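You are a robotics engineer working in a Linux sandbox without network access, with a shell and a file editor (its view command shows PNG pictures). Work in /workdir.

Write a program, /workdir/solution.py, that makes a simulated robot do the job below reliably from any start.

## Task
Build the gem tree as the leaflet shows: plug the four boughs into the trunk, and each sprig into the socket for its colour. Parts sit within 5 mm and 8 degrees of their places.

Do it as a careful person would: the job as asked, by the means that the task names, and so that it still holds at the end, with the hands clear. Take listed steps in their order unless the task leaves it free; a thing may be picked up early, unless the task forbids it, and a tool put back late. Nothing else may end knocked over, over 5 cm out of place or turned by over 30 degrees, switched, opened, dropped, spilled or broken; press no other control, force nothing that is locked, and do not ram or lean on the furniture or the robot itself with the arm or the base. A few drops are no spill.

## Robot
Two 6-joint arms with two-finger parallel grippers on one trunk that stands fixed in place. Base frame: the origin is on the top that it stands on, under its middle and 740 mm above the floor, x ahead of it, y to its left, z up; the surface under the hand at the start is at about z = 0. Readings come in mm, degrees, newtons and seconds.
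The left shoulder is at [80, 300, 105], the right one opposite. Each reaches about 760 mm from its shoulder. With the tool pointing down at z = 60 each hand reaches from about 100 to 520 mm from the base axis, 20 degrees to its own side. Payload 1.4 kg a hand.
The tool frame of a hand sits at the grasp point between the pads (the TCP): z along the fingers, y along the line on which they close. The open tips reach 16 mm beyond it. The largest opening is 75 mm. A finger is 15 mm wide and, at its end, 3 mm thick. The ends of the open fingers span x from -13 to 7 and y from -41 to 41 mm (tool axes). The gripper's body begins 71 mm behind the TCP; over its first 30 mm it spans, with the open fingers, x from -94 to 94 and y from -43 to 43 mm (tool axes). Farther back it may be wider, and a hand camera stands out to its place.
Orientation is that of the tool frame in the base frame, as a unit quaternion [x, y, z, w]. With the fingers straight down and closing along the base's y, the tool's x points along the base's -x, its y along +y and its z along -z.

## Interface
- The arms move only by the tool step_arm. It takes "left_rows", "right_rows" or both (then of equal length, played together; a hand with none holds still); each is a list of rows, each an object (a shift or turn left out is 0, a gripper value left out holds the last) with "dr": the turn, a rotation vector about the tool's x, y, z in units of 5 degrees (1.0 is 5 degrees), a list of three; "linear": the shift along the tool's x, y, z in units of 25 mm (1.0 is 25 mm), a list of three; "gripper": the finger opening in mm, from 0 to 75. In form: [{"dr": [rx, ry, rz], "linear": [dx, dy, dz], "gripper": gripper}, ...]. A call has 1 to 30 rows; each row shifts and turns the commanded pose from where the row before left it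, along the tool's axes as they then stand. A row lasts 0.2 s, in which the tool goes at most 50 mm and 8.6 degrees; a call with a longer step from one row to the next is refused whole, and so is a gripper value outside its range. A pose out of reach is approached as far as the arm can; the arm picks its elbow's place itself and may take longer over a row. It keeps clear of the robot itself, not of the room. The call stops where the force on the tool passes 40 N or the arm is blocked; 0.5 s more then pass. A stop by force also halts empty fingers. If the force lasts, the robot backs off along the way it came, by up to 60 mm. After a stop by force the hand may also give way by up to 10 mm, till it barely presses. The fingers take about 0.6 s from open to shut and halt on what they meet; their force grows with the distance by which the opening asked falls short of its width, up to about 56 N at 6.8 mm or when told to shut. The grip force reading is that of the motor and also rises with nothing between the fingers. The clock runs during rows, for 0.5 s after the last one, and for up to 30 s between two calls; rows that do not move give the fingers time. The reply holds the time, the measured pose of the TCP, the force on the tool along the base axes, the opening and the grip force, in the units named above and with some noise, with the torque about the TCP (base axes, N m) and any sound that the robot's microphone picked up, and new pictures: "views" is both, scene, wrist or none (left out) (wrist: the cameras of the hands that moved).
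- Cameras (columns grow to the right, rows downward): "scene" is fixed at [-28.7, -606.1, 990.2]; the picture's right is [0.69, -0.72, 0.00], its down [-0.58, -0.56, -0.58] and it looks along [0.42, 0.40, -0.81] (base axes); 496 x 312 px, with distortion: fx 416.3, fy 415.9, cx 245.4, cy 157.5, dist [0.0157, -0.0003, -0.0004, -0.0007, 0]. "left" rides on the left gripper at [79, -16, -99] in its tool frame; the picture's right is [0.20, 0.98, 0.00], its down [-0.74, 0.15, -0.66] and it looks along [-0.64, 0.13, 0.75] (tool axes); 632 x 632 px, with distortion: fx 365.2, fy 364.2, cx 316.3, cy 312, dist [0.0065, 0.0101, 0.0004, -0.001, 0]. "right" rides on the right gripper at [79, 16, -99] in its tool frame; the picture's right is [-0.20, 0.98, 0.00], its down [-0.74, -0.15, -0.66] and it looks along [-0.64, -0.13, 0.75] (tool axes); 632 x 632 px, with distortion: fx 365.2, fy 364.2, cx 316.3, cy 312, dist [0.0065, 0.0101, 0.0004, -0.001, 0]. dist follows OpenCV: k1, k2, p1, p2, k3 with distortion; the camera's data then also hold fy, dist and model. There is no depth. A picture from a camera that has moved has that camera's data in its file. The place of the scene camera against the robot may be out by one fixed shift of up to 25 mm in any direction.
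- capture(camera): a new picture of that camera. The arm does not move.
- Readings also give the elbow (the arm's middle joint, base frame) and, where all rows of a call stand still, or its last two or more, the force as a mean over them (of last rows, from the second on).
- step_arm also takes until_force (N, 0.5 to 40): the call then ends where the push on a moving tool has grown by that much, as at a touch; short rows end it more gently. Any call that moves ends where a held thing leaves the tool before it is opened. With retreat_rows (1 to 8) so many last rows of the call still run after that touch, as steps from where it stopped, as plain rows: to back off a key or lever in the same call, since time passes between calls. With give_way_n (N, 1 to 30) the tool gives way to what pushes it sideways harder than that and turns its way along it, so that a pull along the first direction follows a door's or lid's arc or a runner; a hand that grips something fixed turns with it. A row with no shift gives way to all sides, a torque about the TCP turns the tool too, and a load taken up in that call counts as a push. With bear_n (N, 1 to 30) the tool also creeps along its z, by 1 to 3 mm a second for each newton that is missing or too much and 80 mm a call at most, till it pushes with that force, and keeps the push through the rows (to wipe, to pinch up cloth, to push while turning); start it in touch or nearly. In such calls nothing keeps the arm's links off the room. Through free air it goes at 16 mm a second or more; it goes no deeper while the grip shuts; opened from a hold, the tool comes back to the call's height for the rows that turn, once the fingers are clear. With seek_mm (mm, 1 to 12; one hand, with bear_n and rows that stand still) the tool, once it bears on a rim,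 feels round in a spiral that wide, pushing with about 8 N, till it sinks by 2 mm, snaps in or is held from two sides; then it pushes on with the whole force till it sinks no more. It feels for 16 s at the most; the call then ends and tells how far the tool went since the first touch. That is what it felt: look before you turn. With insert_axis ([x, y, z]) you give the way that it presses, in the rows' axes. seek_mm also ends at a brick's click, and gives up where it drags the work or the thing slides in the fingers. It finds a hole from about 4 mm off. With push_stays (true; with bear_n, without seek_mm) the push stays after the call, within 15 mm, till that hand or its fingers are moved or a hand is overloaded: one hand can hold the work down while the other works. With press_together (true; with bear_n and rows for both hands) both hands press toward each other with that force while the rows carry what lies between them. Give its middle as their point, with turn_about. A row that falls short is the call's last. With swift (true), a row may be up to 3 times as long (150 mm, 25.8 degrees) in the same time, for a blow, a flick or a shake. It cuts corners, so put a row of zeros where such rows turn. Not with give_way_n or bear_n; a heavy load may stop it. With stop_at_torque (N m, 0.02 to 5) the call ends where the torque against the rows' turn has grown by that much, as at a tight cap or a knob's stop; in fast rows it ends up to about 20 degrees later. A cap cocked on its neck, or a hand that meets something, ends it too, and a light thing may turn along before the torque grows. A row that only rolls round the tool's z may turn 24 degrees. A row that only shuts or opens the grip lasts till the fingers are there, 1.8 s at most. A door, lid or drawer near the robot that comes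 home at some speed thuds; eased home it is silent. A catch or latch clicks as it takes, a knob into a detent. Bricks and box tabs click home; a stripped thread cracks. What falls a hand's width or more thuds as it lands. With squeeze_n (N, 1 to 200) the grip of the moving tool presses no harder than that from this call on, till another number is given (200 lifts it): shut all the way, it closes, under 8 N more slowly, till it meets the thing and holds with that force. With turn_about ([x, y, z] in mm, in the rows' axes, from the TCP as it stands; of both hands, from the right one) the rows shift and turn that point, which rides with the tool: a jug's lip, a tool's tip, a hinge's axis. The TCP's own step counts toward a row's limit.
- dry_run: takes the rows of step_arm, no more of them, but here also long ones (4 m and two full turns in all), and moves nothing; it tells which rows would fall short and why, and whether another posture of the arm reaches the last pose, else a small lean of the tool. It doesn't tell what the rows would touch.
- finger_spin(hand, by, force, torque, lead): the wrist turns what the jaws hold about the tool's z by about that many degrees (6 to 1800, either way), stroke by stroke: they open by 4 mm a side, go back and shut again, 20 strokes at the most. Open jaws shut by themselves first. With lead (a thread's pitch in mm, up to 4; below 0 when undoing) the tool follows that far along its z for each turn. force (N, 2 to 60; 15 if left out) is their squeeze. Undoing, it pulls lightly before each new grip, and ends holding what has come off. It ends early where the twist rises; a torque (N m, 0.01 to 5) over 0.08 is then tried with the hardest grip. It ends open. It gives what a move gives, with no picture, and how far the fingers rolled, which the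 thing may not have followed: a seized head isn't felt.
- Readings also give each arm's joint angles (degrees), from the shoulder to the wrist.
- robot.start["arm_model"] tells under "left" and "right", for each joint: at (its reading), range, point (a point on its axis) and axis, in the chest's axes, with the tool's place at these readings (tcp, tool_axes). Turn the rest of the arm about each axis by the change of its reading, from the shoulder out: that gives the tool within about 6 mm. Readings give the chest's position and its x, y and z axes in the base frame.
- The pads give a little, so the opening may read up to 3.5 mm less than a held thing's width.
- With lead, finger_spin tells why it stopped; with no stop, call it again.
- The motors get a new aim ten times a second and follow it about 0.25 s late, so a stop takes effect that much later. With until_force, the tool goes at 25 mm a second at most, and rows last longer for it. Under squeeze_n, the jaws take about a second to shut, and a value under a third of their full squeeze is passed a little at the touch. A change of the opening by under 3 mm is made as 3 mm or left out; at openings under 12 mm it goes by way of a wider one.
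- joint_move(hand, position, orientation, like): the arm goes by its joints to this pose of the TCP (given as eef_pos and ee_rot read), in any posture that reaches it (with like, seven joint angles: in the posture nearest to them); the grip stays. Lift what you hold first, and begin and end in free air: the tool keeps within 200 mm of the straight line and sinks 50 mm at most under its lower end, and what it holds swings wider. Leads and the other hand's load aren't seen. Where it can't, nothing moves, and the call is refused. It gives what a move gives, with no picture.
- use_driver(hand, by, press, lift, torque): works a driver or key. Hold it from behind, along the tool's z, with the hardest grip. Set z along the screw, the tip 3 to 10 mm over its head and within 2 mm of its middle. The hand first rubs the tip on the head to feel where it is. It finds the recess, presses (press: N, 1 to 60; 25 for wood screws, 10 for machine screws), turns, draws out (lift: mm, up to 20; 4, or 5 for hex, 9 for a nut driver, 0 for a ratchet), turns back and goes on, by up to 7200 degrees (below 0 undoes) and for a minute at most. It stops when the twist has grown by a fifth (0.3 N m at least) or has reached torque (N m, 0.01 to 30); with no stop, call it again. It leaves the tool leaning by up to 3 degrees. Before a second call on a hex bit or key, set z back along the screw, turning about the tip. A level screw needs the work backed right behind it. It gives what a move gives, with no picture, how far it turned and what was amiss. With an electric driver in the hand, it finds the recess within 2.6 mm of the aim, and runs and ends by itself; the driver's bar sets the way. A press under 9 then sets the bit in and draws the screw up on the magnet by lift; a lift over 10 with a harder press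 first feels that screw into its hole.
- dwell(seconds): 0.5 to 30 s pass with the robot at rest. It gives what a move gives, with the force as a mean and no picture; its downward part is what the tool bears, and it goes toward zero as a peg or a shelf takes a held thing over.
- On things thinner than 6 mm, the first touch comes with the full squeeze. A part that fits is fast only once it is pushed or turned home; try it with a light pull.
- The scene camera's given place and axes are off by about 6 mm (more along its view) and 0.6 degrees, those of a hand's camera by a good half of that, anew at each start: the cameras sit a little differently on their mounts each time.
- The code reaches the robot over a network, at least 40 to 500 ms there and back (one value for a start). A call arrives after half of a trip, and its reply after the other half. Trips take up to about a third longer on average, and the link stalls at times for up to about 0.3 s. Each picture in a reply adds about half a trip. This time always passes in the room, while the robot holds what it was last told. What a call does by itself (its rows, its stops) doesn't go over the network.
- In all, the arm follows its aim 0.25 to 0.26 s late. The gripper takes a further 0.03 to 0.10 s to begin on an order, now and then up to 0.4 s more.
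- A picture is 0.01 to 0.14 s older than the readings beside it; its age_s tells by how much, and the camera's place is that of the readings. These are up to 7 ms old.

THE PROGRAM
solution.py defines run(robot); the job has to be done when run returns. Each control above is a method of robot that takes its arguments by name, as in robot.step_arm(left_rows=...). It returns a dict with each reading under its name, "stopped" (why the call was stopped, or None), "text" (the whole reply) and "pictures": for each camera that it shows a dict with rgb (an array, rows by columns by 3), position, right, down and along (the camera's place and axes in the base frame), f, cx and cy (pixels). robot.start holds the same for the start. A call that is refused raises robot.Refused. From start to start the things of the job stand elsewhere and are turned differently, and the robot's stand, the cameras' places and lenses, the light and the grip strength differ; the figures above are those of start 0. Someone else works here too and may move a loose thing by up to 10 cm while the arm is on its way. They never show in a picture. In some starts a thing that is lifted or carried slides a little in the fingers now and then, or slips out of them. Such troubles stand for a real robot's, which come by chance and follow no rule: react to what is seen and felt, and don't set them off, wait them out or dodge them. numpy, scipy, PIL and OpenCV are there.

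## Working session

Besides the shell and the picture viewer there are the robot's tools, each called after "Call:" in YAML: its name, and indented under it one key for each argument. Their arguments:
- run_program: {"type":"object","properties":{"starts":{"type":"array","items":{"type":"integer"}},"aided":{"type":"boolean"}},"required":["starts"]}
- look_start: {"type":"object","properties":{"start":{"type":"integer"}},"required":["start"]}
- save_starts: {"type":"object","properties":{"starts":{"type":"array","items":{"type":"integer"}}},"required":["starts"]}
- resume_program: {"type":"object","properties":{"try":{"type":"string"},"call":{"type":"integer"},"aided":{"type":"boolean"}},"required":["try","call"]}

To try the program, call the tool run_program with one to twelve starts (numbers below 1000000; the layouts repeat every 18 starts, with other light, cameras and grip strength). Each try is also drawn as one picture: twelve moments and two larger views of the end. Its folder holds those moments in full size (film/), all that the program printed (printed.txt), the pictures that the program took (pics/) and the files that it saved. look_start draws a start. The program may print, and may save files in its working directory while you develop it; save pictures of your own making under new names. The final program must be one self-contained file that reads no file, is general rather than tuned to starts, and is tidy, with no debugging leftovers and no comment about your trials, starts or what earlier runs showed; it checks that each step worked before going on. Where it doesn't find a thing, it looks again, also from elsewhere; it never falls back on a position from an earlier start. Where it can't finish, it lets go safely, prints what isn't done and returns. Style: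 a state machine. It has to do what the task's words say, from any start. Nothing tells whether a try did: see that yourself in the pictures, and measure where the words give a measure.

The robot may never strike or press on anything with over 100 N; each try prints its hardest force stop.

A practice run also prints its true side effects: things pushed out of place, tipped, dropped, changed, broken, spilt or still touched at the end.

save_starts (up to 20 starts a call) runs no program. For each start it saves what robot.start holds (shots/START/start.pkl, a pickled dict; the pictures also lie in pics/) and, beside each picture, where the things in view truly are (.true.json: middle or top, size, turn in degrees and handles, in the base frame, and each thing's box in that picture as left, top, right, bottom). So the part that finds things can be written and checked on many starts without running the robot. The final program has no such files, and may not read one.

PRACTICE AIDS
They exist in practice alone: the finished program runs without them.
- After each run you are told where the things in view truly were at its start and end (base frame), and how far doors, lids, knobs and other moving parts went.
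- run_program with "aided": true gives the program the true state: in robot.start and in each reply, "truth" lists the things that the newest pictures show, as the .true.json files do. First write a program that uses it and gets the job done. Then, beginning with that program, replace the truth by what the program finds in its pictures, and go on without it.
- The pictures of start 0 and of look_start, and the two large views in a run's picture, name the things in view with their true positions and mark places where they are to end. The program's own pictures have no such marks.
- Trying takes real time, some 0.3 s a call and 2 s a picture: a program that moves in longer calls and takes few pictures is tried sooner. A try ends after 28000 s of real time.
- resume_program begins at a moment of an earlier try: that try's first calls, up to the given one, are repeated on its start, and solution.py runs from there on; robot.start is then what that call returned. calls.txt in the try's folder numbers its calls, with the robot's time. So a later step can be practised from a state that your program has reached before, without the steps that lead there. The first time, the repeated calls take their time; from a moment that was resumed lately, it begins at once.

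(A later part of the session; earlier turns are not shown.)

```bash
cd /workdir; cat src/d_world.py
```

```text
# ---------------------------------------------------------------- what is known, and how surely

class Belief:
    """The state and covariance of one Kalman filter that all frames share."""

    def __init__(self):
        self.state, self.cov = np.zeros(0), np.zeros((0, 0))

    def add(self, sigmas):
        slot = slice(len(self.state), len(self.state) + len(sigmas))
        self.state, self.cov = np.pad(self.state, (0, len(sigmas))), np.pad(self.cov, (0, len(sigmas)))
        self.reset(slot, sigmas)
        return slot

    def reset(self, slot, sigmas):
        self.state[slot] = self.cov[slot] = self.cov[:, slot] = 0
        self.cov[slot, slot] = np.diag(np.square(sigmas))

    def save(self):
        return self.state.copy(), self.cov.copy()

    def restore(self, saved):
        self.state, self.cov = saved[0].copy(), saved[1].copy()

    def measure(self, slopes, miss, sigma):
        """Takes in that a quantity, with these slopes over the state, is truly larger by a miss."""
        spread = self.cov @ slopes
        gain = spread / (slopes @ spread + sigma ** 2)
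        self.state, self.cov = self.state + gain * miss, self.cov - np.outer(gain, spread)

    def informed(self, cov, information):
        """The covariance after a measurement."""
        cov = np.linalg.solve(np.eye(len(cov)) + cov @ information, cov)
        return (cov + cov.T) / 2


class Frame:
    """An uncertain pose that rides on a parent frame."""

    def __init__(self, belief, parent=None, anchor=np.eye(4), sigmas=np.zeros(6)):
        self.belief, self.parent, self.anchor = belief, parent, anchor
        self.slot = belief.add(sigmas)

    def base(self):
        return self.parent.pose() @ self.anchor if self.parent else self.anchor

    def pose(self):
        return self.base() @ to_pose(self.belief.state[self.slot])

    def own_moves(self):
        base = self.base()
        return twists(base[:3, :3], carry(base, [self.belief.state[self.slot][:3]])[0])

    def moves(self):
        """The frame's twist for a change of each number of the state."""
        moves = self.parent.moves() if self.parent else np.zeros((6, len(self.belief.state)))
        moves[:, self.slot] = self.own_moves()
        return moves

    def put(self, parent, anchor, sigmas):
        """Forgets the pose and starts anew."""
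        self.parent, self.anchor = parent, anchor
        self.belief.reset(self.slot, sigmas)

    def attach(self, parent):
        """Lets the frame ride on another parent from where it is now."""
        belief, pose, relative = self.belief, self.pose(), self.moves() - parent.moves()
        self.parent, self.anchor = parent, inv(parent.pose()) @ pose
        belief.state[self.slot] = 0
        change = np.eye(len(belief.state))
        change[self.slot] = inv(self.own_moves()) @ relative
        belief.cov = change @ belief.cov @ change.T

    def loosen(self, sigmas, about=None):
        """Allows for a shift and a turn in the axes of a pose, by default its own."""
        about = self.pose() if about is None else about
        spread = inv(self.own_moves()) @ twists(about[:3, :3], about[:3, 3]) * sigmas
        self.belief.cov[self.slot, self.slot] += spread @ spread.T

    def point_moves(self, point, other):
        """How a point of this frame moves against another frame for a change of each number of the state."""
        return (inv(twists(np.eye(3), carry(self.pose(), [point])[0])) @ (self.moves() - other.moves()))[:3]

    def known(self):
        return True

    def rides_on(self, other):
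        return self is other or (self.parent is not None and self.parent.rides_on(other))


class Thing(Frame):
    """A frame with a shape.  While its place is unknown it has no parent, and its pose is a guess."""

    def __init__(self, belief, name, shape, kind=None):
        super().__init__(belief)
        self.name, self.shape, self.kind, self.sort = name, shape, kind, kind
        self.beads, self.plugged, self.home, self.searched = beads(shape), False, None, []

    def middle(self):
        """About where its weight acts, in its own frame."""
        return np.average(self.beads[:, :3], 0, self.beads[:, 3] ** 2)

    def known(self):
        return self.parent is not None and self.parent.known()

    def forget(self, guess=None):
        self.put(None, self.pose() if guess is None else guess, np.zeros(6))
        self.plugged = False

    def drawn(self):
        return self.pose(), list(enumerate(self.shape))[self.plugged:]

    def strewn(self, low, high, count):
        """Random poses in which it touches the table, with its middle between two corners."""
        heading, cosine, spin = RNG.uniform([0, -1, 0], [360, 1, 360], (2000, 3)).T
        poses = turn(Z, heading) @ turn(X, np.degrees(np.arccos(cosine))) @ turn(Z, spin) @ shift(*-self.middle())
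        spheres = carry_beads(poses, self.beads)
        poses = shift(z=(spheres[..., 3] - spheres[..., Z]).max(1)) @ poses
        return shift(*RNG.uniform(low, high, (count, 2)).T) @ RNG.choice(poses, count)


class Seat:
    """A socket or cup with the sort of part that the leaflet shows in it, a board's hole, or a place on the table."""

    def __init__(self, holder, place, sort=None):
        self.holder, self.place, self.sort = holder, place, sort
        self.part, self.failures, self.onward = None, 0, 0

    def pose(self):
        return self.holder.pose() @ self.place

    def offset(self, part):
        return inv(self.pose()) @ part.pose()


class Hand(Thing):
    """The tool frame.  Each joint is truly off its reading by an offset, a give under gravity,
    a play that depends on the way it last turned, and a rest that drifts as the arm moves."""

    ERROR_GUESS = np.concatenate([np.zeros(6), [0, 0.05, 0.05, 0.3, 1, 0], [-0.15] + [-0.03] * 5, np.zeros(6)])
    DRIFT = np.array([0.07, 0.06, 0.07, 0.1, 0.1, 0.1])
    ERROR_SIGMAS = np.concatenate([[1, 1.2, 1.2, 2, 2, 2], [0, 0.08, 0.08, 0.4, 0.7, 0], [0.1] * 6, DRIFT])

    def __init__(self, belief, name, stand):
        super().__init__(belief, name, [])
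        self.errors = belief.add(self.ERROR_SIGMAS)
        self.drift = slice(self.errors.stop - 6, self.errors.stop)
        self.foot = Frame(belief, stand, shift(60, -300 * SIDE[name]), [1, 1, 1, 0.1, 0.1, 0])
        self.camera = Frame(belief, self, CAMERA[name], [2.5, 2.5, 2.5, 0.5, 0.5, 0.5])
        self.eye, self.reading, self.mishaps = Eye(), None, []

    def known(self):
        return True

    def read(self, reading):
        """Takes joint angles, the ways that the joints last turned, and the opening."""
        if self.reading is not None:
            belief, drift = self.belief, self.drift
            kept = np.exp(-norm(reading.joints - self.reading.joints) / 25)
            belief.state[drift] *= kept
            belief.cov[drift] *= kept
            belief.cov[:, drift] *= kept
            belief.cov[drift, drift] += np.diag(self.DRIFT ** 2) * (1 - kept ** 2)
        self.reading, self.shape = reading, hand_shape(reading.opening)
        self.effects = self.error_effects(reading.joints, reading.ways)

    def unsettle(self, sigma):
        """Allows for the joints being farther off than they mostly are."""
        self.belief.cov[self.drift, self.drift] += sigma ** 2 * np.eye(6)

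    def error_effects(self, joints, ways):
        torques = gravity_torques(self.name, joint_frames(self.name, joints))
        return np.hstack([np.eye(6), np.diag(torques), np.diag(ways), np.eye(6)])

    def joint_errors(self, effects):
        return effects @ (self.ERROR_GUESS + self.belief.state[self.errors])

    def joints(self):
        return self.reading.joints + self.joint_errors(self.effects)

    def limits(self):
        return np.array([JOINT_LOW, JOINT_HIGH]) + self.joint_errors(self.effects)

    def joint_room(self, joints):
        """Degrees left to the nearest joint limit."""
        low, high = self.limits()
        return np.nan_to_num(np.minimum(joints - low, high - joints).min(-1), nan=-99)

    def joints_for(self, poses):
        return solve_joints(self.name, inv(self.stand()) @ poses)

    def stand(self):
        """Takes poses from the arm's ideal kinematics to the base frame."""
        return self.foot.pose() @ inv(self.foot.anchor)

    def pose(self):
        return self.stand() @ tool_pose(self.name, self.joints())

    def moves(self):
        moves = self.foot.moves()
        moves[:, self.errors] = joint_twists(self.name, self.stand() @ joint_frames(self.name, self.joints())) @ self.effects
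        return moves


class Agreement(dict):
    """For each thing, how much of its outline is due in a picture and how much of that is there."""

    def due(self, things):
        return sum(self[thing][0] for thing in things if thing in self)

    def share(self, things):
        return sum(self[thing][1] for thing in things if thing in self) / (self.due(things) + 1)


class Matcher:
    """Fits the belief to one picture."""

    def __init__(self, view, things):
        self.view, self.hand, self.belief = view, view.hand, view.hand.belief
        self.things = [thing for thing in things if thing.known()] + [view.hand]

    def draw(self):
        self.hand.read(self.view.reading)
        self.camera = self.hand.camera.pose()
        self.sketch = Sketch(self.view, self.camera, [thing.drawn() for thing in self.things])
        return self.sketch

    def chosen(self, things):
        """Which outline points belong to these things."""
        return np.isin(self.sketch.owner, [k for k, thing in enumerate(self.things) if thing in things])

    def family(self, head):
        return [thing for thing in self.things if thing is head or (thing.rides_on(head) and head is not self.hand)]

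    def relative_moves(self, thing):
        return thing.moves() - self.hand.camera.moves()

    def fit(self, things):
        """Updates the belief from the outlines of these things; tells how unlikely the change was."""
        belief, (start, cov) = self.belief, self.belief.save()
        self.draw()
        rough_cov = cov
        for thing in things:
            rough_cov = self.seek(thing, [other for other in self.family(thing) if other in things], rough_cov)
        for reach in (7, 4, 3):
            information, pull = self.edge_pull(things, reach)
            pull += information @ (belief.state - start)
            belief.cov = belief.informed(cov, information)
            belief.state = start + belief.cov @ pull
            self.draw()
        change = belief.state - start
        return np.sqrt(max(change @ (pull - information @ change), 0))

    def seek(self, thing, family, cov):
        """Where a thing's place in the picture is unsure, tries many poses on blurred maps and takes the best."""
        sketch, view = self.sketch, self.view
        mine = np.flatnonzero(self.chosen(family))
        if len(mine) < 25:
            return cov
        mine = RNG.permutation(mine)[:300]
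        pose = thing.pose()
        to_world = twists(pose[:3, :3], pose[:3, 3])
        moves = inv(to_world) @ self.relative_moves(thing)
        prior = moves @ cov @ moves.T + 1e-4 * np.eye(6)
        shifts = sketch.pixel_moves(self.camera)[mine] @ to_world
        gram = np.einsum("nij,nik->jk", shifts, shifts) / len(mine)
        spread = np.sqrt(np.trace(gram @ prior))
        if spread < 2 or (spread > 25 and len(mine) < 60):
            return cov
        to_camera = inv(self.camera) @ pose
        points, normals = carry(inv(to_camera), sketch.points[mine]), sketch.normals[mine]
        material, scale = sketch.material[mine], sketch.scale[mine]
        sigmas = sketch.sigmas[sketch.piece[mine]] * scale
        tries = RNG.multivariate_normal(np.zeros(6), prior * 1.5, int(np.clip(150 * spread, 600, 4000)))
        for blur in [b for b in (8, 8, 8, 4, 4, 2, 2) if b < spread]:
            pixels = view.project(carry(to_camera @ to_pose(tries), points))
            inset = np.where(material <= COPPER, np.minimum(blur, 3 * scale), blur)
            contrast = (view.material(material, pixels - inset[:, None] * normals, blur)
                        - view.material(material, pixels + 1.5 * blur * normals, blur)) * view.inside(pixels)
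            weights = np.where(material <= COPPER, 1.5, 1) / (1 + (sigmas / blur) ** 2 / 4)
            merit = contrast @ weights * min(0.5, 100 / weights.sum()) - 0.5 * np.sum(tries @ inv(prior) * tries, 1)
            best = tries[np.argsort(-merit)[:30]]
            jitter = RNG.multivariate_normal(np.zeros(6), inv(3 * inv(prior) + gram / (0.5 * blur) ** 2), 570)
            tries = np.vstack([best, np.tile(best, (19, 1)) + jitter])
        self.belief.state += cov @ moves.T @ inv(prior) @ best[0]
        self.draw()
        return self.belief.informed(cov, moves.T @ gram @ moves)

    def edge_pull(self, things, reach):
        """The information in the edges found near the outlines, and their pull on the state."""
        sketch, size = self.sketch, len(self.belief.state)
        offsets, found = sketch.find_edges(reach)
        found &= self.chosen(things)
        slopes = np.einsum("ni,nij->nj", sketch.normals, sketch.pixel_moves(self.camera))
        truth = sketch.sigmas[sketch.piece] * sketch.scale
        sigmas = np.sqrt(truth ** 2 + 0.5 ** 2 + (0.4 * (reach - 3)) ** 2)
        weights = 1 / (sigmas ** 2 + (offsets / 1.5) ** 2)
        rows = np.column_stack([slopes, offsets, sketch.normals, np.ones(len(offsets))])
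        sums = np.zeros((len(self.things), 7, 7))
        for number in np.unique(sketch.piece[found]):
            mine = found & (sketch.piece == number)
            gram = rows[mine].T @ (weights[mine, None] * rows[mine])
            shared = gram[7:, 7:] + np.eye(3) / (np.array([0.15, 0.15, 0.3]) ** 2 + truth[mine].mean() ** 2 / 2)
            sums[sketch.owners[number]] += gram[:7, :7] - gram[:7, 7:] @ np.linalg.solve(shared, gram[7:, :7])
        information, pull = np.zeros((size, size)), np.zeros(size)
        for thing, gram in zip(self.things, sums):
            if gram.any():
                moves = self.relative_moves(thing)
                information += moves.T @ gram[:6, :6] @ moves
                pull += moves.T @ gram[:6, 6]
        return information, pull

    def agreement(self):
        sketch = self.sketch
        offsets, found = sketch.find_edges(4)
        truth = sketch.sigmas[sketch.piece]
        hits = found & (abs(offsets) < 1.3 + 1.5 * truth * sketch.scale)
        due, seen = (np.bincount(sketch.owner, w, len(self.things)) for w in (sketch.weights, sketch.weights * hits))
        return Agreement(zip(self.things, np.column_stack([due, seen])))


class World:
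    """All things of the job, and the ways to find them and to follow them."""

    GEM_COUNTS = (4, 2, 4, 2, 1)
    NUDGED, MOVED = [4, 4, 0, 0, 0, 1.5], [40, 40, 0, 0, 0, 8]
    RISEN, FALLEN = [1, 1, 6, 4, 4, 4], [4, 4, 4, 8, 8, 8]
    IN_HOLE = {"long": [0.3, 0.3, 0.2, 1, 0.7, 1.5], "short": [0.3, 0.3, 0.2, 1, 0.7, 1.5], "sprig": [0.3, 0.3, 0.2, 1, 1, 0]}

    def __init__(self):
        belief = self.belief = Belief()
        self.table = Frame(belief)
        stand = Frame(belief, anchor=shift(z=-2) @ turn(Y, -0.7), sigmas=[0, 0, 4, 0.8, 0.8, 0])
        self.hands = {name: Hand(belief, name, stand) for name in SIDE}
        self.trunk = Thing(belief, "trunk", trunk_shape())
        self.bough_board = Thing(belief, "board of boughs", board_shape(0))
        self.sprig_board = Thing(belief, "board of sprigs", board_shape(1))
        self.bases = [self.trunk, self.bough_board, self.sprig_board]
        self.boughs, self.sprigs = [], []
        for hole, kind, heading in zip(BOUGH_HOLES, ["long", "short"] * 2, [-90, 90] * 2):
            self.boughs.append(Thing(belief, f"{kind} bough", bough_shape(kind), kind))
            self.plug(self.boughs[-1], Seat(self.bough_board, shift(*hole, BOARD_TOP[0]) @ turn(Z, heading)))
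        for hole in SPRIG_HOLES:
            self.sprigs.append(Thing(belief, "sprig", sprig_shape(ANY_GEM), "sprig"))
            self.plug(self.sprigs[-1], Seat(self.sprig_board, shift(*hole, BOARD_TOP[1])))
        self.parts = self.boughs + self.sprigs
        self.things = self.bases + self.parts
        self.clutter = None
        self.colour_votes = np.zeros((len(self.sprigs), len(GEMS)))

    def plug(self, part, seat):
        part.put(seat.holder, seat.place @ turn(Y, BOUGH_SAG.get(part.kind, 0.0)), self.IN_HOLE[part.kind])
        part.plugged, part.home = True, seat

    def family(self, head):
        return [thing for thing in self.things if thing.rides_on(head)]

    def observe(self, view, doubts=None):
        """Fits all things to a picture.  A thing that disagrees with it is given the leeways named in doubts, one after
        the other, and fitted again; if that doesn't help it is left out.  Tells the agreement, and what was left out."""
        belief, matcher = self.belief, Matcher(view, self.things)
        doubts = {**{base: [(self.NUDGED,), (self.MOVED,)] for base in self.bases}, **(doubts or {})}
        matcher.draw()
        sizes = {thing: matcher.chosen(matcher.family(thing)).sum() for thing in matcher.things}
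        things = sorted(matcher.things, key=lambda thing: (thing is not view.hand, -sizes[thing]))
        prior, missing = belief.save(), []
        surprise, agreement = matcher.fit(things), matcher.agreement()
        for thing, leeway in [(thing, leeway) for thing in things for leeway in doubts.get(thing, [])]:
            family = [other for other in matcher.family(thing) if other in things]
            share = agreement.share(family)
            if agreement.due(family) < 25 or (share > (0.6 if thing in self.bases else 0.85) and surprise < 5):
                continue
            fitted = belief.save()
            belief.restore(prior)
            thing.loosen(*leeway)
            view.hand.unsettle(0.3 * (thing in self.bases))
            loosened = belief.save()
            new_surprise, new = matcher.fit(things), matcher.agreement()
            gain = new.share(family) - share + 0.02 * max(surprise - max(new_surprise, 3), 0)
            gone = share < 0.35 and (agreement.due([thing]) < 25 or agreement.share([thing]) < 0.5)
            if new.share(family) > 0.55 and new.due(family) > 0.5 * agreement.due(family) and gain > 0.12:
                prior, surprise, agreement = loosened, new_surprise, new
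            elif gone and leeway is doubts[thing][-1]:
                missing.append(thing)
                things = [other for other in things if other not in family]
                belief.restore(prior)
                surprise, agreement = matcher.fit(things), matcher.agreement()
            else:
                belief.restore(fitted)
        agreement.view, agreement.gems = view, self.gems_seen(matcher)
        faded = [sprig for sprig, (due, *colours) in agreement.gems.items() if due > 1000 and max(colours) < 0.15 * due]
        agreement.missing = missing + faded
        return agreement

    def learn_colours(self, gems):
        """Shares out the colours of the kit among the sprigs by all that was seen of them."""
        self.colour_votes += [gems.get(sprig, np.zeros(6))[1:] for sprig in self.sprigs]
        shares = self.colour_votes / (self.colour_votes.sum(1, keepdims=True) + 50)
        kit = np.repeat(list(GEMS), self.GEM_COUNTS)
        for sprig, k in zip(self.sprigs, linear_sum_assignment(-shares[:, kit - GREEN])[1]):
            sprig.sort, sprig.name, sprig.shape[-1].material = kit[k], f"{GEMS[kit[k]]} sprig", kit[k]

    def gems_seen(self, matcher):
        """For each sprig, the pixels due to its ball and how many of them show each colour."""
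        sketch = matcher.draw()
        owners = np.where(sketch.materials >= GREEN, sketch.owners + 1, 0)[sketch.ids].ravel()
        layers = [None] + [matcher.view.maps[gem].ravel() / 255 for gem in GEMS]
        counts = np.array([np.bincount(owners, layer, len(matcher.things) + 1)[1:] for layer in layers]).T
        return {thing: count for thing, count in zip(matcher.things, counts) if thing.kind == "sprig"}

    def probes(self, thing):
        """Points of a thing and of the table round it, with the materials that they should show."""
        points, materials = [], []
        for member in self.family(thing):
            local = inv(thing.pose()) @ member.pose()
            for part in member.shape[member.plugged:]:
                spots = beads([part])[:, :3]
                if part.ground and part.material != HOLE:
                    rim = part.points[RNG.integers(len(part.points), size=60)]
                    top = np.ones(30) * part.points[:, Z].max()
                    spots = np.column_stack([rim[:30, :2] * RNG.uniform(0.4, 0.9, (30, 1)), top])
                    points += list((rim[30:] * [1, 1, 0]) * (1 + 30 / norm(rim[30:, :2], axis=1, keepdims=True)))
                    materials += [TABLE] * 30
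                points += list(carry(local, spots))
                materials += [part.material] * len(spots)
        chosen = RNG.permutation(len(points))
        chosen = np.concatenate([chosen[np.array(materials)[chosen] == m][:20] for m in set(materials)])
        return np.array(points)[chosen], np.array(materials)[chosen]

    def likely_poses(self, thing, views, poses, sigmas, blur):
        """Tries the poses of an unknown thing against the pictures' colours, and gives the best few that differ."""
        sights = []
        for view in views:
            sketch = Matcher(view, self.things).draw()
            free = (sketch.grounds | (sketch.owners < 0))[sketch.ids].astype(np.uint8)
            free = cv2.erode(free, np.ones((9, 9)))
            maps = np.array([cv2.GaussianBlur(m * free, (0, 0), blur) for m in view.maps])
            sights.append((view, inv(view.hand.camera.pose()), free, maps))
        points, materials = self.probes(thing)
        groups = np.array([(materials == m) / np.sum(materials == m) for m in set(materials)]).T

        def merit(poses):
            if len(poses) > 2000:
                return np.concatenate([merit(half) for half in np.array_split(poses, 2)])
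            total, count = np.zeros((2, len(poses), len(points)))
            for view, to_camera, free, maps in sights:
                near = view.inside(view.project((to_camera @ poses)[:, :3, 3]), -200)
                pixels = view.project(carry(to_camera @ poses[near], points))
                cells = np.clip(pixels, 0, view.size - 1).astype(int)
                valid = view.inside(pixels) * free[cells[..., 1], cells[..., 0]]
                total[near] += valid * np.sqrt(maps[materials, cells[..., 1], cells[..., 0]] / 255)
                count[near] += valid
            return np.log((total + 0.03) / (count + 0.3) @ groups + 0.02).sum(1)

        for step in (10, 7, 5, 3, 2):
            poses = np.repeat(poses[np.argsort(-merit(poses))[:200]], 10, 0)
            middles = shift(*carry(poses, [points.mean(0)])[:, 0].T)
            jitter = to_pose(RNG.normal(0, np.multiply(sigmas, step / sigmas[0]), (len(poses), 6)))
            poses = middles @ jitter @ inv(middles) @ poses
        poses, best = poses[np.argsort(-merit(poses))], []
        while len(poses) and len(best) < 4:
            best.append(poses[0])
            poses = poses[norm(carry(poses, points) - carry(poses[0], points), axis=2).mean(1) > 25]
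        return best

    def try_poses(self, thing, views, poses, sigmas):
        """Fits a thing to these pictures from each pose, and leaves it where its outline is best seen, if anywhere."""
        before, best_merit = self.belief.save(), 0
        best = None, thing.anchor, before
        for pose in poses:
            self.belief.restore(before)
            thing.put(self.table, pose, sigmas)
            family, matchers = self.family(thing), [Matcher(view, self.things) for view in views]
            matchers.sort(key=lambda matcher: -matcher.draw().weights[matcher.chosen(family)].sum())
            merit = -10
            for matcher in matchers[:3]:
                matcher.fit([matcher.hand] + family)
                agreement = matcher.agreement()
                merit += agreement.due(family) * (agreement.share(family) - 0.55)
                for sprig, (due, *colours) in self.gems_seen(matcher).items():
                    if sprig in family and sprig.sort in GEMS:
                        merit += 30 * (colours[sprig.sort - GREEN] - 0.3 * due) / (due + 500)
            if merit > best_merit:
                best, best_merit = (self.table, pose, self.belief.save()), merit
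        thing.parent, thing.anchor, belief = best
        self.belief.restore(belief)

    def try_both_ways(self, base, views):
        """A board with its parts looks much the same when it is turned half round."""
        self.try_poses(base, views, base.pose() @ turn(Z, [0, 0, 180, 180]), [7, 7, 0, 0, 0, 2])

    def find_base(self, base, views):
        spots = grid(*(range(low, high, 25) for low, high in zip(*TABLE_CORNERS)), range(0, 360, 20))
        for other in self.bases:
            if other.known():
                spots = spots[norm(spots[:, :2] - other.pose()[:2, 3], axis=1) > 120]
        x, y, heading = spots.T
        sigmas, unfitted = [15, 15, 0, 0, 0, 8], self.belief.save()
        self.try_poses(base, views, self.likely_poses(base, views, shift(x, y) @ turn(Z, heading), sigmas, 5), sigmas)
        if base.known():
            base.forget()
            self.belief.restore(unfitted)
            self.try_both_ways(base, views)

    def fallen_poses(self, part, low, high):
        return shift(z=RNG.choice([0, BOARD_TOP.mean()], 100000)) @ part.strewn(low, high, 100000)

    def find_part(self, part, views):
        """Looks for a part round where it is guessed to lie."""
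        spot = carry(part.pose(), [part.middle()])[0, :2]
        poses = self.likely_poses(part, views, self.fallen_poses(part, spot - 130, spot + 130), self.FALLEN, 3)
        self.try_poses(part, views, poses, self.FALLEN)

    def guess_part(self, part, views):
        """Makes a new guess, from all over the table, at where a part lies."""
        poses = self.likely_poses(part, views, self.fallen_poses(part, *TABLE_CORNERS), self.FALLEN, 5)
        visits = np.sum(cdist(np.array(poses)[:, :2, 3], part.searched) < 80, 1)
        part.forget(poses[np.argmin(np.arange(len(poses)) + 0.7 * visits)])
```

```bash
cd /workdir; cat src/e_plan.py src/f_arm.py
```

```text
# ---------------------------------------------------------------- room to move

class Field:
    """A grid that tells how far a point is from what is solid."""

    def __init__(self, low, high, step):
        self.low, self.step = np.array(low), step
        self.cells = np.moveaxis(np.mgrid[tuple(slice(a, b, step) for a, b in zip(low, high))], 0, -1).astype(np.int16)

    def fill(self, solid):
        self.distances = ndimage.distance_transform_edt(~solid, self.step)
        return self

    def __call__(self, points):
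        inside = np.clip(points, self.low, self.cells[-1, -1, -1])
        distances = ndimage.map_coordinates(self.distances, np.moveaxis((inside - self.low) / self.step, -1, 0), order=1)
        return np.hypot(distances, norm(points - inside, axis=-1))


def finger_field():
    """One finger of the shut hand, with its share of the gripper's body."""
    field = Field((-146, -40, -160), (58, 80, 66), 2)
    solid = np.zeros(field.cells.shape[:3], bool)
    for points in [part.points for part in hand_shape(0)[:8:2]] + [box((-88, -50, -110), (3, 26, -67))]:
        solid |= np.all([field.cells @ face[:3] + face[3] < 0.6 for face in ConvexHull(points).equations], 0)
    return field.fill(solid)


FINGER_FIELD = finger_field()
BODY_BEADS = np.array([[x, y, -88, 25] for x in (-68, -18) for y in (-24, 24)] + [[-44, 0, -128, 36], [85, 17, -107, 20]]
                      + np.linspace([0, 3, -136, 9], [64, 14, -116, 8], 5).tolist())
LINK_BEADS = {1: np.linspace([0, 0, 0, 45], [0, 0, 264, 38], 7), 2: np.linspace([-55, 0, 20, 36], [-60, 0, 245, 34], 6),
              3: np.array([[-45, 0, 37, 30], [-58, 0, 74, 34], [0, 0, 74, 35]])}
FOOT_BEADS = np.array([[0, 0, 10, 58], [0, 0, 55, 50]])
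FINGER_BEADS = np.array([[0, 0, 4, 14], [-8, 0, -18, 30], [-32, 0, -48, 48]])
NO_LOAD = np.zeros((0, 4))
LOOKOUT = np.array([0.0, -27, 99, 80, 90, 0])
HIGH_LOOKOUT = np.array([0.0, -25, 80, 84, 90, 0])
PARKED = np.array([-45.0, -38, 92, 79, 90, 0])
LEANS = to_pose([[0, 0, 0, x, y, 0] for x, y in ((0, 0), (2, 0), (-2, 0), (0, 2), (0, -2))])
MAST_BEADS = np.array([[-20, 0, 20, 85]] + [[-20, 0, z, 45] for z in range(80, 640, 40)])


def finger_gaps(points, opening):
    """How far points, given in tool axes, are from the fingers."""
    return FINGER_FIELD(np.stack([points[..., X], abs(points[..., Y]) - opening / 2, points[..., Z]], -1))


def ground_gaps(thing, points):
    """How far points are from a board, or from the oval stone under the trunk."""
    local = abs(carry(inv(thing.pose()), points))
    beyond = local - thing.shape[0].points.max(0)
    if thing.name == "trunk":
        beyond[..., :2] = local[..., :2] * (1 - 1 / (norm(local[..., :2] / STONE[:2], axis=-1, keepdims=True) + 1e-6))
    return norm(np.maximum(beyond, 0), axis=-1) + np.minimum(beyond.max(-1), 0)


def arm_beads(hand, joints):
    """The tool's poses, and spheres for the hand and wrist, for the forearm, and for the upper arm and its foot."""
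    frames = hand.stand() @ np.array(joint_frames(hand.name, joints))
    body = carry_beads(frames[-1], BODY_BEADS * [1, SIDE[hand.name], 1, 1])
    upper, fore, wrist = (carry_beads(frames[k], rows) for k, rows in LINK_BEADS.items())
    foot = carry_beads(shift(z=-105) @ frames[0], FOOT_BEADS)
    return frames[-1], np.concatenate([body, wrist], -2), fore, np.concatenate([upper, foot], -2)


def map_clutter(world, views):
    """Where the pictures show neither bare table nor the job's things, something else stands.  It is taken
    to be as tall as the pictures allow, up to a height that grows with the distance from its rim."""
    field = Field((-150, -1000, 0), (900, 800, 380), 12)
    cells, ground = field.cells, field.cells[:, :, 0]
    clear, covered = np.zeros(cells.shape[:3], bool), np.zeros(ground.shape[:2], bool)
    posts = [(MAST_BEADS[0, :3], 110)] + [(hand.foot.pose()[:3, 3], 85) for hand in world.hands.values()]
    for view in views:
        matcher = Matcher(view, world.things)
        known = cv2.dilate(matcher.draw().ids, np.ones((17, 17))) > 0
        patches = ndimage.label(cv2.blur(view.maps[TABLE], (5, 5)) > 100)[0]
        bare = (np.bincount(patches.ravel()) > 1500)[patches] & (patches > 0)
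        points = carry(inv(matcher.camera), cells)
        pixels = view.project(points)
        seen = view.inside(pixels) & (points[..., Z] > 50)
        clear |= seen & view.at(bare, pixels)
        unexplained = seen[:, :, 0] & ~view.at(bare | known, pixels[:, :, 0]) & (points[:, :, 0, Z] < 700)
        for post, radius in posts:
            for share in np.linspace(0, 0.5, 11):
                unexplained &= norm((ground + share * (matcher.camera[:3, 3] - ground) - post)[..., :2], axis=-1) > radius
        covered |= unexplained
    free = clear[:, :, 0].copy()
    for base in world.bases:
        if base.known():
            free |= ground_gaps(base, ground) < 25
    covered = ndimage.binary_opening(covered & ~free, np.ones((3, 3)))
    to_free, to_covered = (ndimage.distance_transform_edt(~mask, field.step) for mask in (free, covered))
    heights = np.where(to_covered < np.minimum(to_free, 80), np.minimum(60 + 1.8 * to_free, 300), -1)
    return field.fill((cells[..., Z] <= heights[..., None]) & ~np.logical_or.accumulate(clear, 2))


class Room:
    """What one arm has to keep clear of, as things stand.
    For a plan to handle a part, that part is left out and the other arm is taken to be parked."""

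    def __init__(self, world, hand, part=None):
        self.world, self.hand = world, hand
        things = [thing for thing in world.things if thing.known() and thing is not part and not thing.rides_on(hand)]
        self.grounds = [thing for thing in things if thing in world.bases]
        self.beads = np.vstack([carry_beads(thing.pose(), thing.beads) for thing in things] + [MAST_BEADS])
        for other in world.hands.values():
            if other is not hand:
                self.reserve(other, PARKED if part else other.joints())

    def reserve(self, other, joints, load=NO_LOAD):
        """Keeps room for the other arm at these joint angles."""
        tool, *links = arm_beads(other, joints)
        self.beads = np.vstack([self.beads, *links, carry_beads(tool, np.vstack([FINGER_BEADS, load]))])

    def clearance(self, joints, opening, load=NO_LOAD):
        """For each row of joint angles, the least gap round the arm, its fingers and its load (beads in tool axes)."""
        tools, body, fore, upper = arm_beads(self.hand, joints)
        corners = np.vstack([part.points[4 * (k > 1):] for k, part in enumerate(hand_shape(opening)[:8])])
        small = carry_beads(tools, np.vstack([load, np.pad(corners, ((0, 0), (0, 1)))]))
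        head = np.concatenate([body, small], 1)
        own = norm(head[:, :, None, :3] - upper[:, None, :, :3], axis=-1) - head[:, :, None, 3] - upper[:, None, :, 3]
        spheres = np.concatenate([fore, head], 1)
        centres = spheres[..., :3]
        gaps = np.min([centres[..., Z], self.world.clutter(centres)] + [ground_gaps(g, centres) for g in self.grounds], 0)
        solid = spheres[0, :, 3] > 0
        to_beads = (cdist(centres[:, solid].reshape(-1, 3), self.beads[:, :3]) - self.beads[:, 3]).min(1)
        gaps[:, solid] = np.minimum(gaps[:, solid], to_beads.reshape(len(joints), -1))
        near = self.beads[cdist(self.beads[:, :3], tools[:, :3, 3]).min(1) - self.beads[:, 3] < 170]
        to_fingers = finger_gaps(carry(inv(tools), near[:, :3]), opening) - near[:, 3]
        return np.min([(gaps - spheres[..., 3]).min(1), 2 * (own.min((1, 2)) - 6), to_fingers.min(1, initial=99)], 0)

    def gap_round(self, part, seat):
        """How much room a part would have in a seat."""
        own = carry_beads(seat.pose(), part.beads)
        gaps = [(cdist(own[:, :3], self.beads[:, :3]) - self.beads[:, 3]).min(1), self.world.clutter(own[:, :3])]
        gaps += [ground_gaps(ground, own[:, :3]) for ground in self.grounds if ground is not seat.holder]
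        return np.min(gaps - own[:, 3])

    def sight(self, tools, opening, points, extra=NO_LOAD):
        """For each tool pose, the share of these points that its camera would see."""
        cameras = tools @ CAMERA[self.hand.name]
        eyes, blockers = cameras[:, None, :3, 3], np.vstack([self.beads, extra])
        rays = points - eyes
        lengths = norm(rays, axis=-1, keepdims=True)
        rays /= lengths
        offsets = blockers[:, :3] - eyes
        along = np.clip(rays @ offsets.swapaxes(1, 2), 0, lengths - 10)
        apart = np.sum(offsets ** 2, -1)[:, None] - 2 * along * (rays @ offsets.swapaxes(1, 2)) + along ** 2
        hidden = (apart < (0.85 * blockers[:, 3]) ** 2).any(-1)
        for share in np.linspace(0.3, 1, 24):
            hidden |= finger_gaps(carry(inv(tools), eyes + share * lengths * rays), opening) < 1.2
        return np.mean(~hidden & (angle_between(rays, cameras[:, None, :3, Z]) < 38), 1)

    def within_limits(self, joints):
        return np.clip(joints, *(self.hand.limits() + [[1.5], [-1.5]]))

    def raised(self, joints, lifts):
        """Joint angles that hold the tool higher, drawing it back or tilting it where the arm can't follow."""
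        poses, higher = shift(z=lifts) @ tool_pose(self.hand.name, joints), joints
        heading = np.radians(joints[..., 0] * SIDE[self.hand.name])
        for back in (90, 40, 15, 6, 0):
            nearer = solve_joints(self.hand.name, shift(-back * np.cos(heading), -back * np.sin(heading)) @ poses)
            higher = np.where(nearer[..., [ELBOW]] > self.hand.limits()[0, ELBOW] + 1, nearer, higher)
        return self.within_limits(higher)

    def overlook(self, pose, lift, opening, load, points):
        """Joint angles for a lift above a pose, drawn back as far as it takes to keep some points in sight."""
        backs = np.array([0, 0.3, 0.6, 0.9])
        x, y = -lift * np.outer((pose @ CAMERA[self.hand.name])[:2, Z], backs)
        joints = self.hand.joints_for(shift(x, y) @ pose)
        joints = self.raised(np.where(np.isnan(joints).any(1, keepdims=True), joints[0], joints), lift)
        seen = self.sight(self.hand.stand() @ tool_pose(self.hand.name, joints), opening, points)
        return joints[np.argmax(seen - 0.1 * backs + np.minimum(self.clearance(joints, opening, load), 25) / 10)]

    def reachable(self, poses, lift):
        return self.hand.joint_room(self.hand.joints_for(np.array([poses, shift(z=lift) @ poses]))).min(0)

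    def costs(self, poses, lift, opening, least_gap=0):
        """For each pose, the cost of going straight up from it by a lift; infinite if that can't be done.
        Dear are narrow gaps, joints near their limits, a long reach, and poses in which something went wrong."""
        room, costs = self.reachable(poses, lift), np.full(len(poses), np.inf)
        good = np.flatnonzero(room > 1)
        if len(good):
            poses = poses[good]
            joints = self.hand.joints_for(shift(z=[0, lift / 2, lift])[:, None] @ poses)
            gaps = np.array([self.clearance(rows, opening) for rows in [*joints, self.raised(joints[-1], 25)]]).min(0)
            strain = 3 * np.exp(-room[good] / 4) + 0.5 * np.sum(((joints[0, :, 4:] - [90, 0]) / [45, 100]) ** 2, 1)
            strain += (norm(poses[:, :2, 3] - self.hand.foot.anchor[:2, 3], axis=1) / 450) ** 4
            strain += 2 * np.sum(self.reachable(poses @ LEANS[1:, None], lift) < 1, 0)
            for mishap in self.hand.mishaps:
                apart = to_vector(inv(mishap) @ poses) / [60, 60, 60, 20, 20, 20]
                strain += 3 * np.exp(-np.sum(apart ** 2, 1))
            costs[good] = np.where(gaps > least_gap, 10 * np.exp(-gaps / 4) + np.exp(-gaps / 20) + strain, np.inf)
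        return costs

    def route(self, goal, opening, load):
        """Joint angles to go through on the way to a goal, or None.  The gap kept grows with the distance from both ends."""
        ends = np.array([self.hand.joints(), goal])
        end_gaps, end_places = self.clearance(ends, opening, load), tool_pose(self.hand.name, ends)[:, :3, 3]

        def passable(joints, margin):
            away = cdist(tool_pose(self.hand.name, joints)[:, :3, 3], end_places)
            return self.clearance(joints, opening, load) >= np.minimum((end_gaps - 2 + margin / 150 * away).min(1), margin)

        for margin, scatter in ((25, 10), (15, 20), (10, 30), (6, 15)):
            ladders = np.array([self.raised(end, np.array([20, 45, 80, 120, 170, 230])) for end in ends])
            shares, rungs = RNG.uniform(0, 1, (70, 1)), RNG.integers(6, size=(2, 70))
            between = shares * ladders[0, rungs[0]] + (1 - shares) * ladders[1, rungs[1]] + RNG.normal(0, scatter, (70, 6))
            nodes = np.vstack([*ladders, self.within_limits(between)])
            nodes = np.vstack([ends, nodes[passable(nodes, margin)]])
            scaled = nodes * [6, 6, 5, 3, 3, 2]
            lengths, checked = cdist(scaled, scaled) + 20, set()
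            for _ in range(150):
                distances, following = dijkstra(lengths, indices=1, return_predecessors=True)
                if np.isinf(distances[0]):
                    break
                path = [0]
                while path[-1] != 1:
                    path.append(following[path[-1]])
                for a, b in set(zip(path, path[1:])) - checked:
                    if not passable(np.linspace(nodes[a], nodes[b], 2 + int(lengths[a, b] / 10)), margin).all():
                        lengths[a, b] = lengths[b, a] = np.inf
                        break
                    checked.add((a, b))
                else:
                    return nodes[path[1:]]
        return None


# ---------------------------------------------------------------- grips

def sprig_grips(height, pitches, leans):
    """Tool poses in a sprig's frame, at this height of it, with the cost of each."""
    pitch, lean = grid(pitches, leans).T
    return shift(z=height) @ turn(X, lean) @ turn(Y, 180 - pitch), ((pitch - 25) / 25) ** 2 + abs(lean) / 4


def bough_grips(kind):
    """Tool poses in a bough's frame, on one of its cups, with the cost of each.
    Dear is a peg far from the line on which the fingers close, since the bough pivots easily about that line."""
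    heading, pitch = grid(range(0, 360, 6), range(-24, 81, 6)).T
    round_cup = shift(z=-9) @ turn(Z, heading) @ turn(Y, 180 - pitch) @ shift(x=1, z=-2)
    grips, own = (shift(*bough_cups(kind).T)[:, None] @ round_cup).reshape(-1, 4, 4), beads(bough_shape(kind))
    points = carry(inv(grips), own[:, :3])
    jutting = abs(points[..., Y]) + own[:, 3] > CUP[0] + 1
    gaps = np.min([np.where(jutting, finger_gaps(points, opening) - own[:, 3], 99) for opening in (10, 18, 26)], (0, 2))
    levers = np.cross(grips[:, :3, 3], grips[:, :3, Y])[:, Z]
    costs = norm(grips[:, :2, 3], axis=1) / 70 + (levers / 50) ** 2 + 5 * np.exp(-gaps / 2)
    return grips[gaps > 1.5], costs[gaps > 1.5]


def handling(grips, spins, **sizes):
    return SimpleNamespace(grips=grips[0], costs=grips[1], spins=turn(Z, np.array(spins)), **sizes)


SPRIG_SIZES = dict(spins=range(0, 360, 10), peg=16, weight=0.25)
BALL_SIZES = dict(SPRIG_SIZES, approach=53, width=40, release=47, firm=35)
BOUGH_SIZES = dict(spins=[0], peg=20, approach=25, width=10, release=19, firm=45)
HANDLING = {"sprig": handling(sprig_grips(BALL[2], range(12, 85, 6), (-12, 0, 12)), **BALL_SIZES),
            "long": handling(bough_grips("long"), weight=0.7, **BOUGH_SIZES),
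            "short": handling(bough_grips("short"), weight=0.55, **BOUGH_SIZES)}
# Ways to move a fallen sprig that can't be plugged in from where it lies: by its ball from any side, and by its peg.
SALVAGE = [handling(sprig_grips(BALL[2], range(20, 171, 15), (-12, 0, 12)), **BALL_SIZES),
           handling(sprig_grips(-8, range(60, 151, 15), (-8, 0, 8)), approach=22, width=4.5, release=16, firm=25, **SPRIG_SIZES)]
LIGHT_SQUEEZE = 12
MOUTH = np.array([(0, 0, z) for z in (-12, -5, 1, 4, 10, 17)])  # what is to be seen at a seat, in its frame
STAND_OFF = 8


def place_costs(room, part, way, seat, grips, least_gap=0):
    """The tool poses, for each grip and spin, that put a part in a seat, and their costs."""
    poses = (seat @ way.spins @ grips[:, None]).reshape(-1, 4, 4)
    costs = room.costs(poses, way.peg + STAND_OFF, way.release, least_gap)
    good, above = np.isfinite(costs), shift(z=way.peg + 3)
    if good.any():
        tools, load = above @ poses[good], carry_beads(above @ seat, part.beads)
        seen = room.sight(tools, way.width, carry(seat, MOUTH), load)
        steep = angle_between((tools @ CAMERA[room.hand.name])[:, :3, 3] - seat[:3, 3], seat[:3, Z])
        costs[good] += 8 * (1 - seen) ** 2 + 2 * (1 - seen) + ((steep - 42) / 30) ** 2
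    return poses.reshape(len(grips), -1, 4, 4), costs.reshape(len(grips), -1)


def pick_costs(room, part, way, grips, least_gap=0):
    """The tool poses, for each grip and spin, that take a part where it is, and their costs."""
    poses = part.pose() @ way.spins @ grips[:, None]
    costs = room.costs(poses.reshape(-1, 4, 4), way.peg + STAND_OFF, way.approach, least_gap)
    return poses, costs.reshape(len(grips), -1)


def cheapest_pick(hand, part, way, seat, poses, costs):
    grip = inv(part.pose()) @ poses.reshape(-1, 4, 4)[costs.argmin()]
    return SimpleNamespace(cost=costs.min(), hand=hand, part=part, way=way, seat=seat, grip=grip)


def plan_picks(world, hand, parts, seats):
    """For each seat and part that this hand can bring together, the cheapest grip."""
    way, room = HANDLING[parts[0].kind], Room(world, hand, parts[0])

    def in_reach(poses):
        tools = np.array(poses)[:, None, None] @ way.spins @ way.grips[:, None]
        return (room.reachable(tools, way.peg + STAND_OFF) > 1).any((0, 2))

    usable = np.flatnonzero(in_reach([seat.pose() for seat in seats]) & in_reach([part.pose() for part in parts]))
    if not len(usable):
        return
    grips = way.grips[usable]
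    picks = [pick_costs(Room(world, hand, part), part, way, grips) for part in parts]
    for seat in seats:
        costs = way.costs[usable] + place_costs(room, parts[0], way, seat.pose(), grips)[1].min(1)
        for part, (poses, pick) in zip(parts, picks):
            yield cheapest_pick(hand, part, way, seat, poses, pick + costs[:, None])


def plan_salvage(world, hand, part, seat):
    """Grips on a fallen part, whether or not they serve to put it in its seat."""
    for way in SALVAGE if part.kind == "sprig" else [HANDLING[part.kind]]:
        poses, costs = pick_costs(Room(world, hand, part), part, way, way.grips, -4)
        yield cheapest_pick(hand, part, way, seat, poses, costs + way.costs[:, None] / 2)


def plan_look(room, points, opening, distance, earlier):
    """The cost and joint angles of the best look at these points from about this far, unlike the earlier ones."""
    hand, middle = room.hand, points.mean(0)
    heading, pitch, spread = RNG.uniform(0, [360, 60, 1], (1500, 3)).T
    far = distance * (0.85 + 1.8 * spread ** 2)
    sighted = carry(CAMERA[hand.name], far[:, None] * [0, -0.34, 0.94])
    tools = shift(*middle) @ turn(Z, heading) @ turn(Y, 180 - pitch) @ shift(*-sighted.T)
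    joints = hand.joints_for(tools)
    good = hand.joint_room(joints) > 5
    if not good.any():
        return np.inf, None
    tools, joints = tools[good], joints[good]
    costs = 10 * (1 - room.sight(tools, opening, points)) + 2 * far[good] / distance + norm(joints - hand.joints(), axis=1) / 200
    for eye in earlier:
        costs += 4 * np.exp(-angle_between((tools @ CAMERA[hand.name])[:, :3, 3] - middle, eye - middle) / 30)
    costs[room.clearance(joints, opening) < 35] = np.inf
    return costs.min(), joints[costs.argmin()]


# ---------------------------------------------------------------- driving a soft arm

class Setback(Exception):
    """A step did not work out."""


class Arm:
    """Leads the tool along paths of true joint angles, allowing for sag, friction and play."""

    FRICTION = np.array([0.25, 0.5, 0.4, 0.45, 0.4, 0.35])
    SOFTNESS = np.array([0.72, 0.72, 0.72, 5.7, 5.7, 5.7])  # degrees for each N m
    LEAST_TURN = np.array([0.08, 0.08, 0.08, 0.15, 0.15, 0.3])

    def __init__(self, robot, hand):
        self.robot, self.hand, self.name = robot, hand, hand.name
        self.aim = np.delete(robot.start["arm_model"][self.name]["at"], 2)
        self.joints, self.ways, self.grip = self.aim.copy(), np.zeros(6), 75.0
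        self.lag = Belief()
        self.rests = self.lag.add([0.25] * 6)
        self.lag.add([0.05] * 3 + [0.15] * 9)
        self.slip = self.lag.add(np.zeros(6))  # the twist by which the robot's own aim is off ours
        self.weight, self.weight_at = 0.0, np.zeros(3)
        self.take(robot.start)

    def take(self, reply):
        """Reads the joints, sharpened by the finer reading of the tool's place."""
        joints = np.delete(reply[f"{self.name}_joint angles"], 2)
        slopes, finer = point_slopes(self.name, joints), reply[f"{self.name}_eef_pos"] - tool_pose(self.name, joints)[:3, 3]
        joints += slopes.T @ np.linalg.solve(slopes @ slopes.T + 4 * np.eye(3), finer)
        self.ways = np.clip(self.ways + (joints - self.joints) / 0.16, -1, 1)
        self.joints, self.reply = joints, reply
        self.opening, self.force = reply[f"{self.name}_opening"], np.array(reply[f"{self.name}_force"])
        self.hand.read(SimpleNamespace(joints=joints, ways=self.ways, opening=self.opening))

    def lag_terms(self, joints, ways):
        """A joint trails its aim by a rest, by a share of its load and by its friction."""
        torques = gravity_torques(self.name, joint_frames(self.name, joints))
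        return np.hstack([np.eye(6), np.diag(torques), np.diag(ways), np.zeros((6, 6))])

    def bend(self, joints, point, force):
        """How far the aim must lead the joints for a point of the tool to push with a force."""
        return self.SOFTNESS * np.degrees(point_slopes(self.name, joints, point).T @ force) / 1000

    def lead(self, joints, ways):
        carrying = self.bend(joints, self.weight_at, [0, 0, self.weight])
        return self.lag_terms(joints, ways) @ self.lag.state + self.FRICTION * ways + carrying

    def learn_lag(self, ways, travel):
        lag, before = self.lag, self.lag.state.copy()
        terms, misses = self.lag_terms(self.joints, ways), self.aim - self.joints - self.lead(self.joints, ways)
        terms[:, self.slip] = -inv(joint_twists(self.name, joint_frames(self.name, self.joints)))
        lag.cov[self.rests, self.rests] += np.diag(0.025 ** 2 + 0.08 ** 2 * np.minimum(travel / 30, 1))
        for k in np.flatnonzero(ways):
            lag.measure(terms[k], misses[k] - terms[k] @ (lag.state - before), 0.18)
        self.aim = self.aim - terms[:, self.slip] @ lag.state[self.slip]
        lag.state[self.slip] = 0

    def lose_aim(self):
        """After a move that ended early the robot aims at about where the tool is."""
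        self.aim = self.joints.copy()
        spread = twists(np.eye(3), tool_pose(self.name, self.joints)[:3, 3]) * [4, 4, 4, 0.7, 0.7, 0.7]
        self.lag.cov[self.slip, self.slip] += spread @ spread.T

    def aim_for(self, true_joints, ways):
        """The aim that brings the joints there; a joint whose way is 0 is left at ease where it is."""
        joints = np.where(ways, true_joints - self.hand.joint_errors(self.hand.error_effects(true_joints, ways)), self.joints)
        return joints + self.lead(joints, ways)

    def rows(self, aims):
        poses = tool_pose(self.name, np.vstack([self.aim, aims]))
        return [{"linear": (step[:3] / 25).tolist(), "dr": (step[3:] / 5).tolist(), "gripper": float(self.grip)}
                for step in to_vector(inv(poses[:-1]) @ poses[1:])]

    def send(self, aims, look=False, **options):
        for first in range(0, len(aims), 30):
            part = aims[first:first + 30]
            if look and first + 30 >= len(aims):
                options["views"] = "wrist"
            try:
                self.take(self.robot.step_arm(**{f"{self.name}_rows": self.rows(part)}, **options))
            except self.robot.Refused as refusal:
                raise Setback(f"a move of the {self.name} arm was refused: {refusal}") from None
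            self.aim = part[-1]
            if self.reply["stopped"] or "short by" in self.reply["text"]:
                self.lose_aim()
                raise Setback(f"the {self.name} arm stopped: {self.reply['stopped'] or 'out of reach'}")

    def follow(self, corners, pace=30.0, touching=False):
        """Goes through these true joint angles at up to pace mm a row, easing into the last."""
        corners = np.vstack([self.hand.joints(), corners])
        path = np.vstack([corners[:1]] + [np.linspace(a, b, 2 + int(abs(b - a).max()))[1:] for a, b in zip(corners, corners[1:])])
        poses = tool_pose(self.name, path)
        steps = to_vector(inv(poses[:-1]) @ poses[1:])
        lengths = np.max([norm(steps[:, :3], axis=1), 5.5 * norm(steps[:, 3:], axis=1), 4 * abs(np.diff(path, axis=0)).max(1)], 0)
        along = np.concatenate([[0], np.cumsum(lengths + 1e-6)])
        left = [0.0]
        while left[-1] < along[-1]:
            left.append(left[-1] + min(pace, 2 + left[-1], 4 + 0.6 * (along[-1] - left[-1])))
        marks = along[-1] * (1 - np.array(left[::-1]) / left[-1])
        stops = np.column_stack([np.interp(marks, along, column) for column in path.T])
        ways, last, aims = np.zeros(6), stops[0], []
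        for stop in stops[1:]:
            turning = abs(stop - last) > self.LEAST_TURN
            ways, last = np.where(turning, np.sign(stop - last), ways), np.where(turning, stop, last)
            aims.append(self.aim_for(stop, ways))
        self.send(aims)
        if not touching:
            self.learn_lag(ways, np.ptp(path, axis=0))

    def slide(self, goal, pace=15.0, touching=False):
        """Goes straight to a pose."""
        start = self.hand.pose()
        step = to_vector(inv(start) @ goal)
        shares = np.linspace(0, 1, 2 + int(norm(step[:3]) / 8))[1:, None]
        corners = self.hand.joints_for(start @ to_pose(step * shares))
        if self.hand.joint_room(corners).min() < -1:
            raise Setback(f"the {self.name} arm can't go straight on")
        self.follow(corners, pace, touching)

    def miss(self, goal, point=(0, 0, 0)):
        """How far a point of the tool is from where the goal would have it."""
        return (carry(goal, [point]) - carry(self.hand.pose(), [point]))[0]

    def settle(self, goal, point=(0, 0, 0), within=1.1):
        """Goes to a pose and corrects till a point of the tool is near enough."""
        for _ in range(6):
            if norm(self.miss(goal, point) * [1, 1, 0.5]) < within and norm(to_vector(inv(goal) @ self.hand.pose())[3:]) < 1:
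                return
            self.slide(goal)

    def stir(self, point, push=2.5, sideways=1.5):
        """Presses a point of the tool down, leaning to all sides in turn, so that it slips down a chamfer."""
        joints = self.hand.joints()
        down = self.hand.joints_for(shift(z=-1) @ self.hand.pose()) - joints
        sinking = self.aim_for(joints, np.sign(down) * (abs(down) > 0.02))
        forces = [[sideways * np.cos(a), sideways * np.sin(a), -push] for a in np.radians(np.arange(0, 541, 45))]
        self.send([sinking + self.bend(joints, point, force) for force in forces + [[0, 0, -push]]])

    def set_grip(self, opening, squeeze=200):
        self.grip = opening
        self.send([self.aim] * (7 if opening == 0 else 4), squeeze_n=squeeze)

    def picture(self):
        self.send([self.aim] * 2, look=True)
        view = View(self.reply["pictures"][self.name], self.hand.eye)
        view.hand, view.reading = self.hand, self.hand.reading
        return view
```

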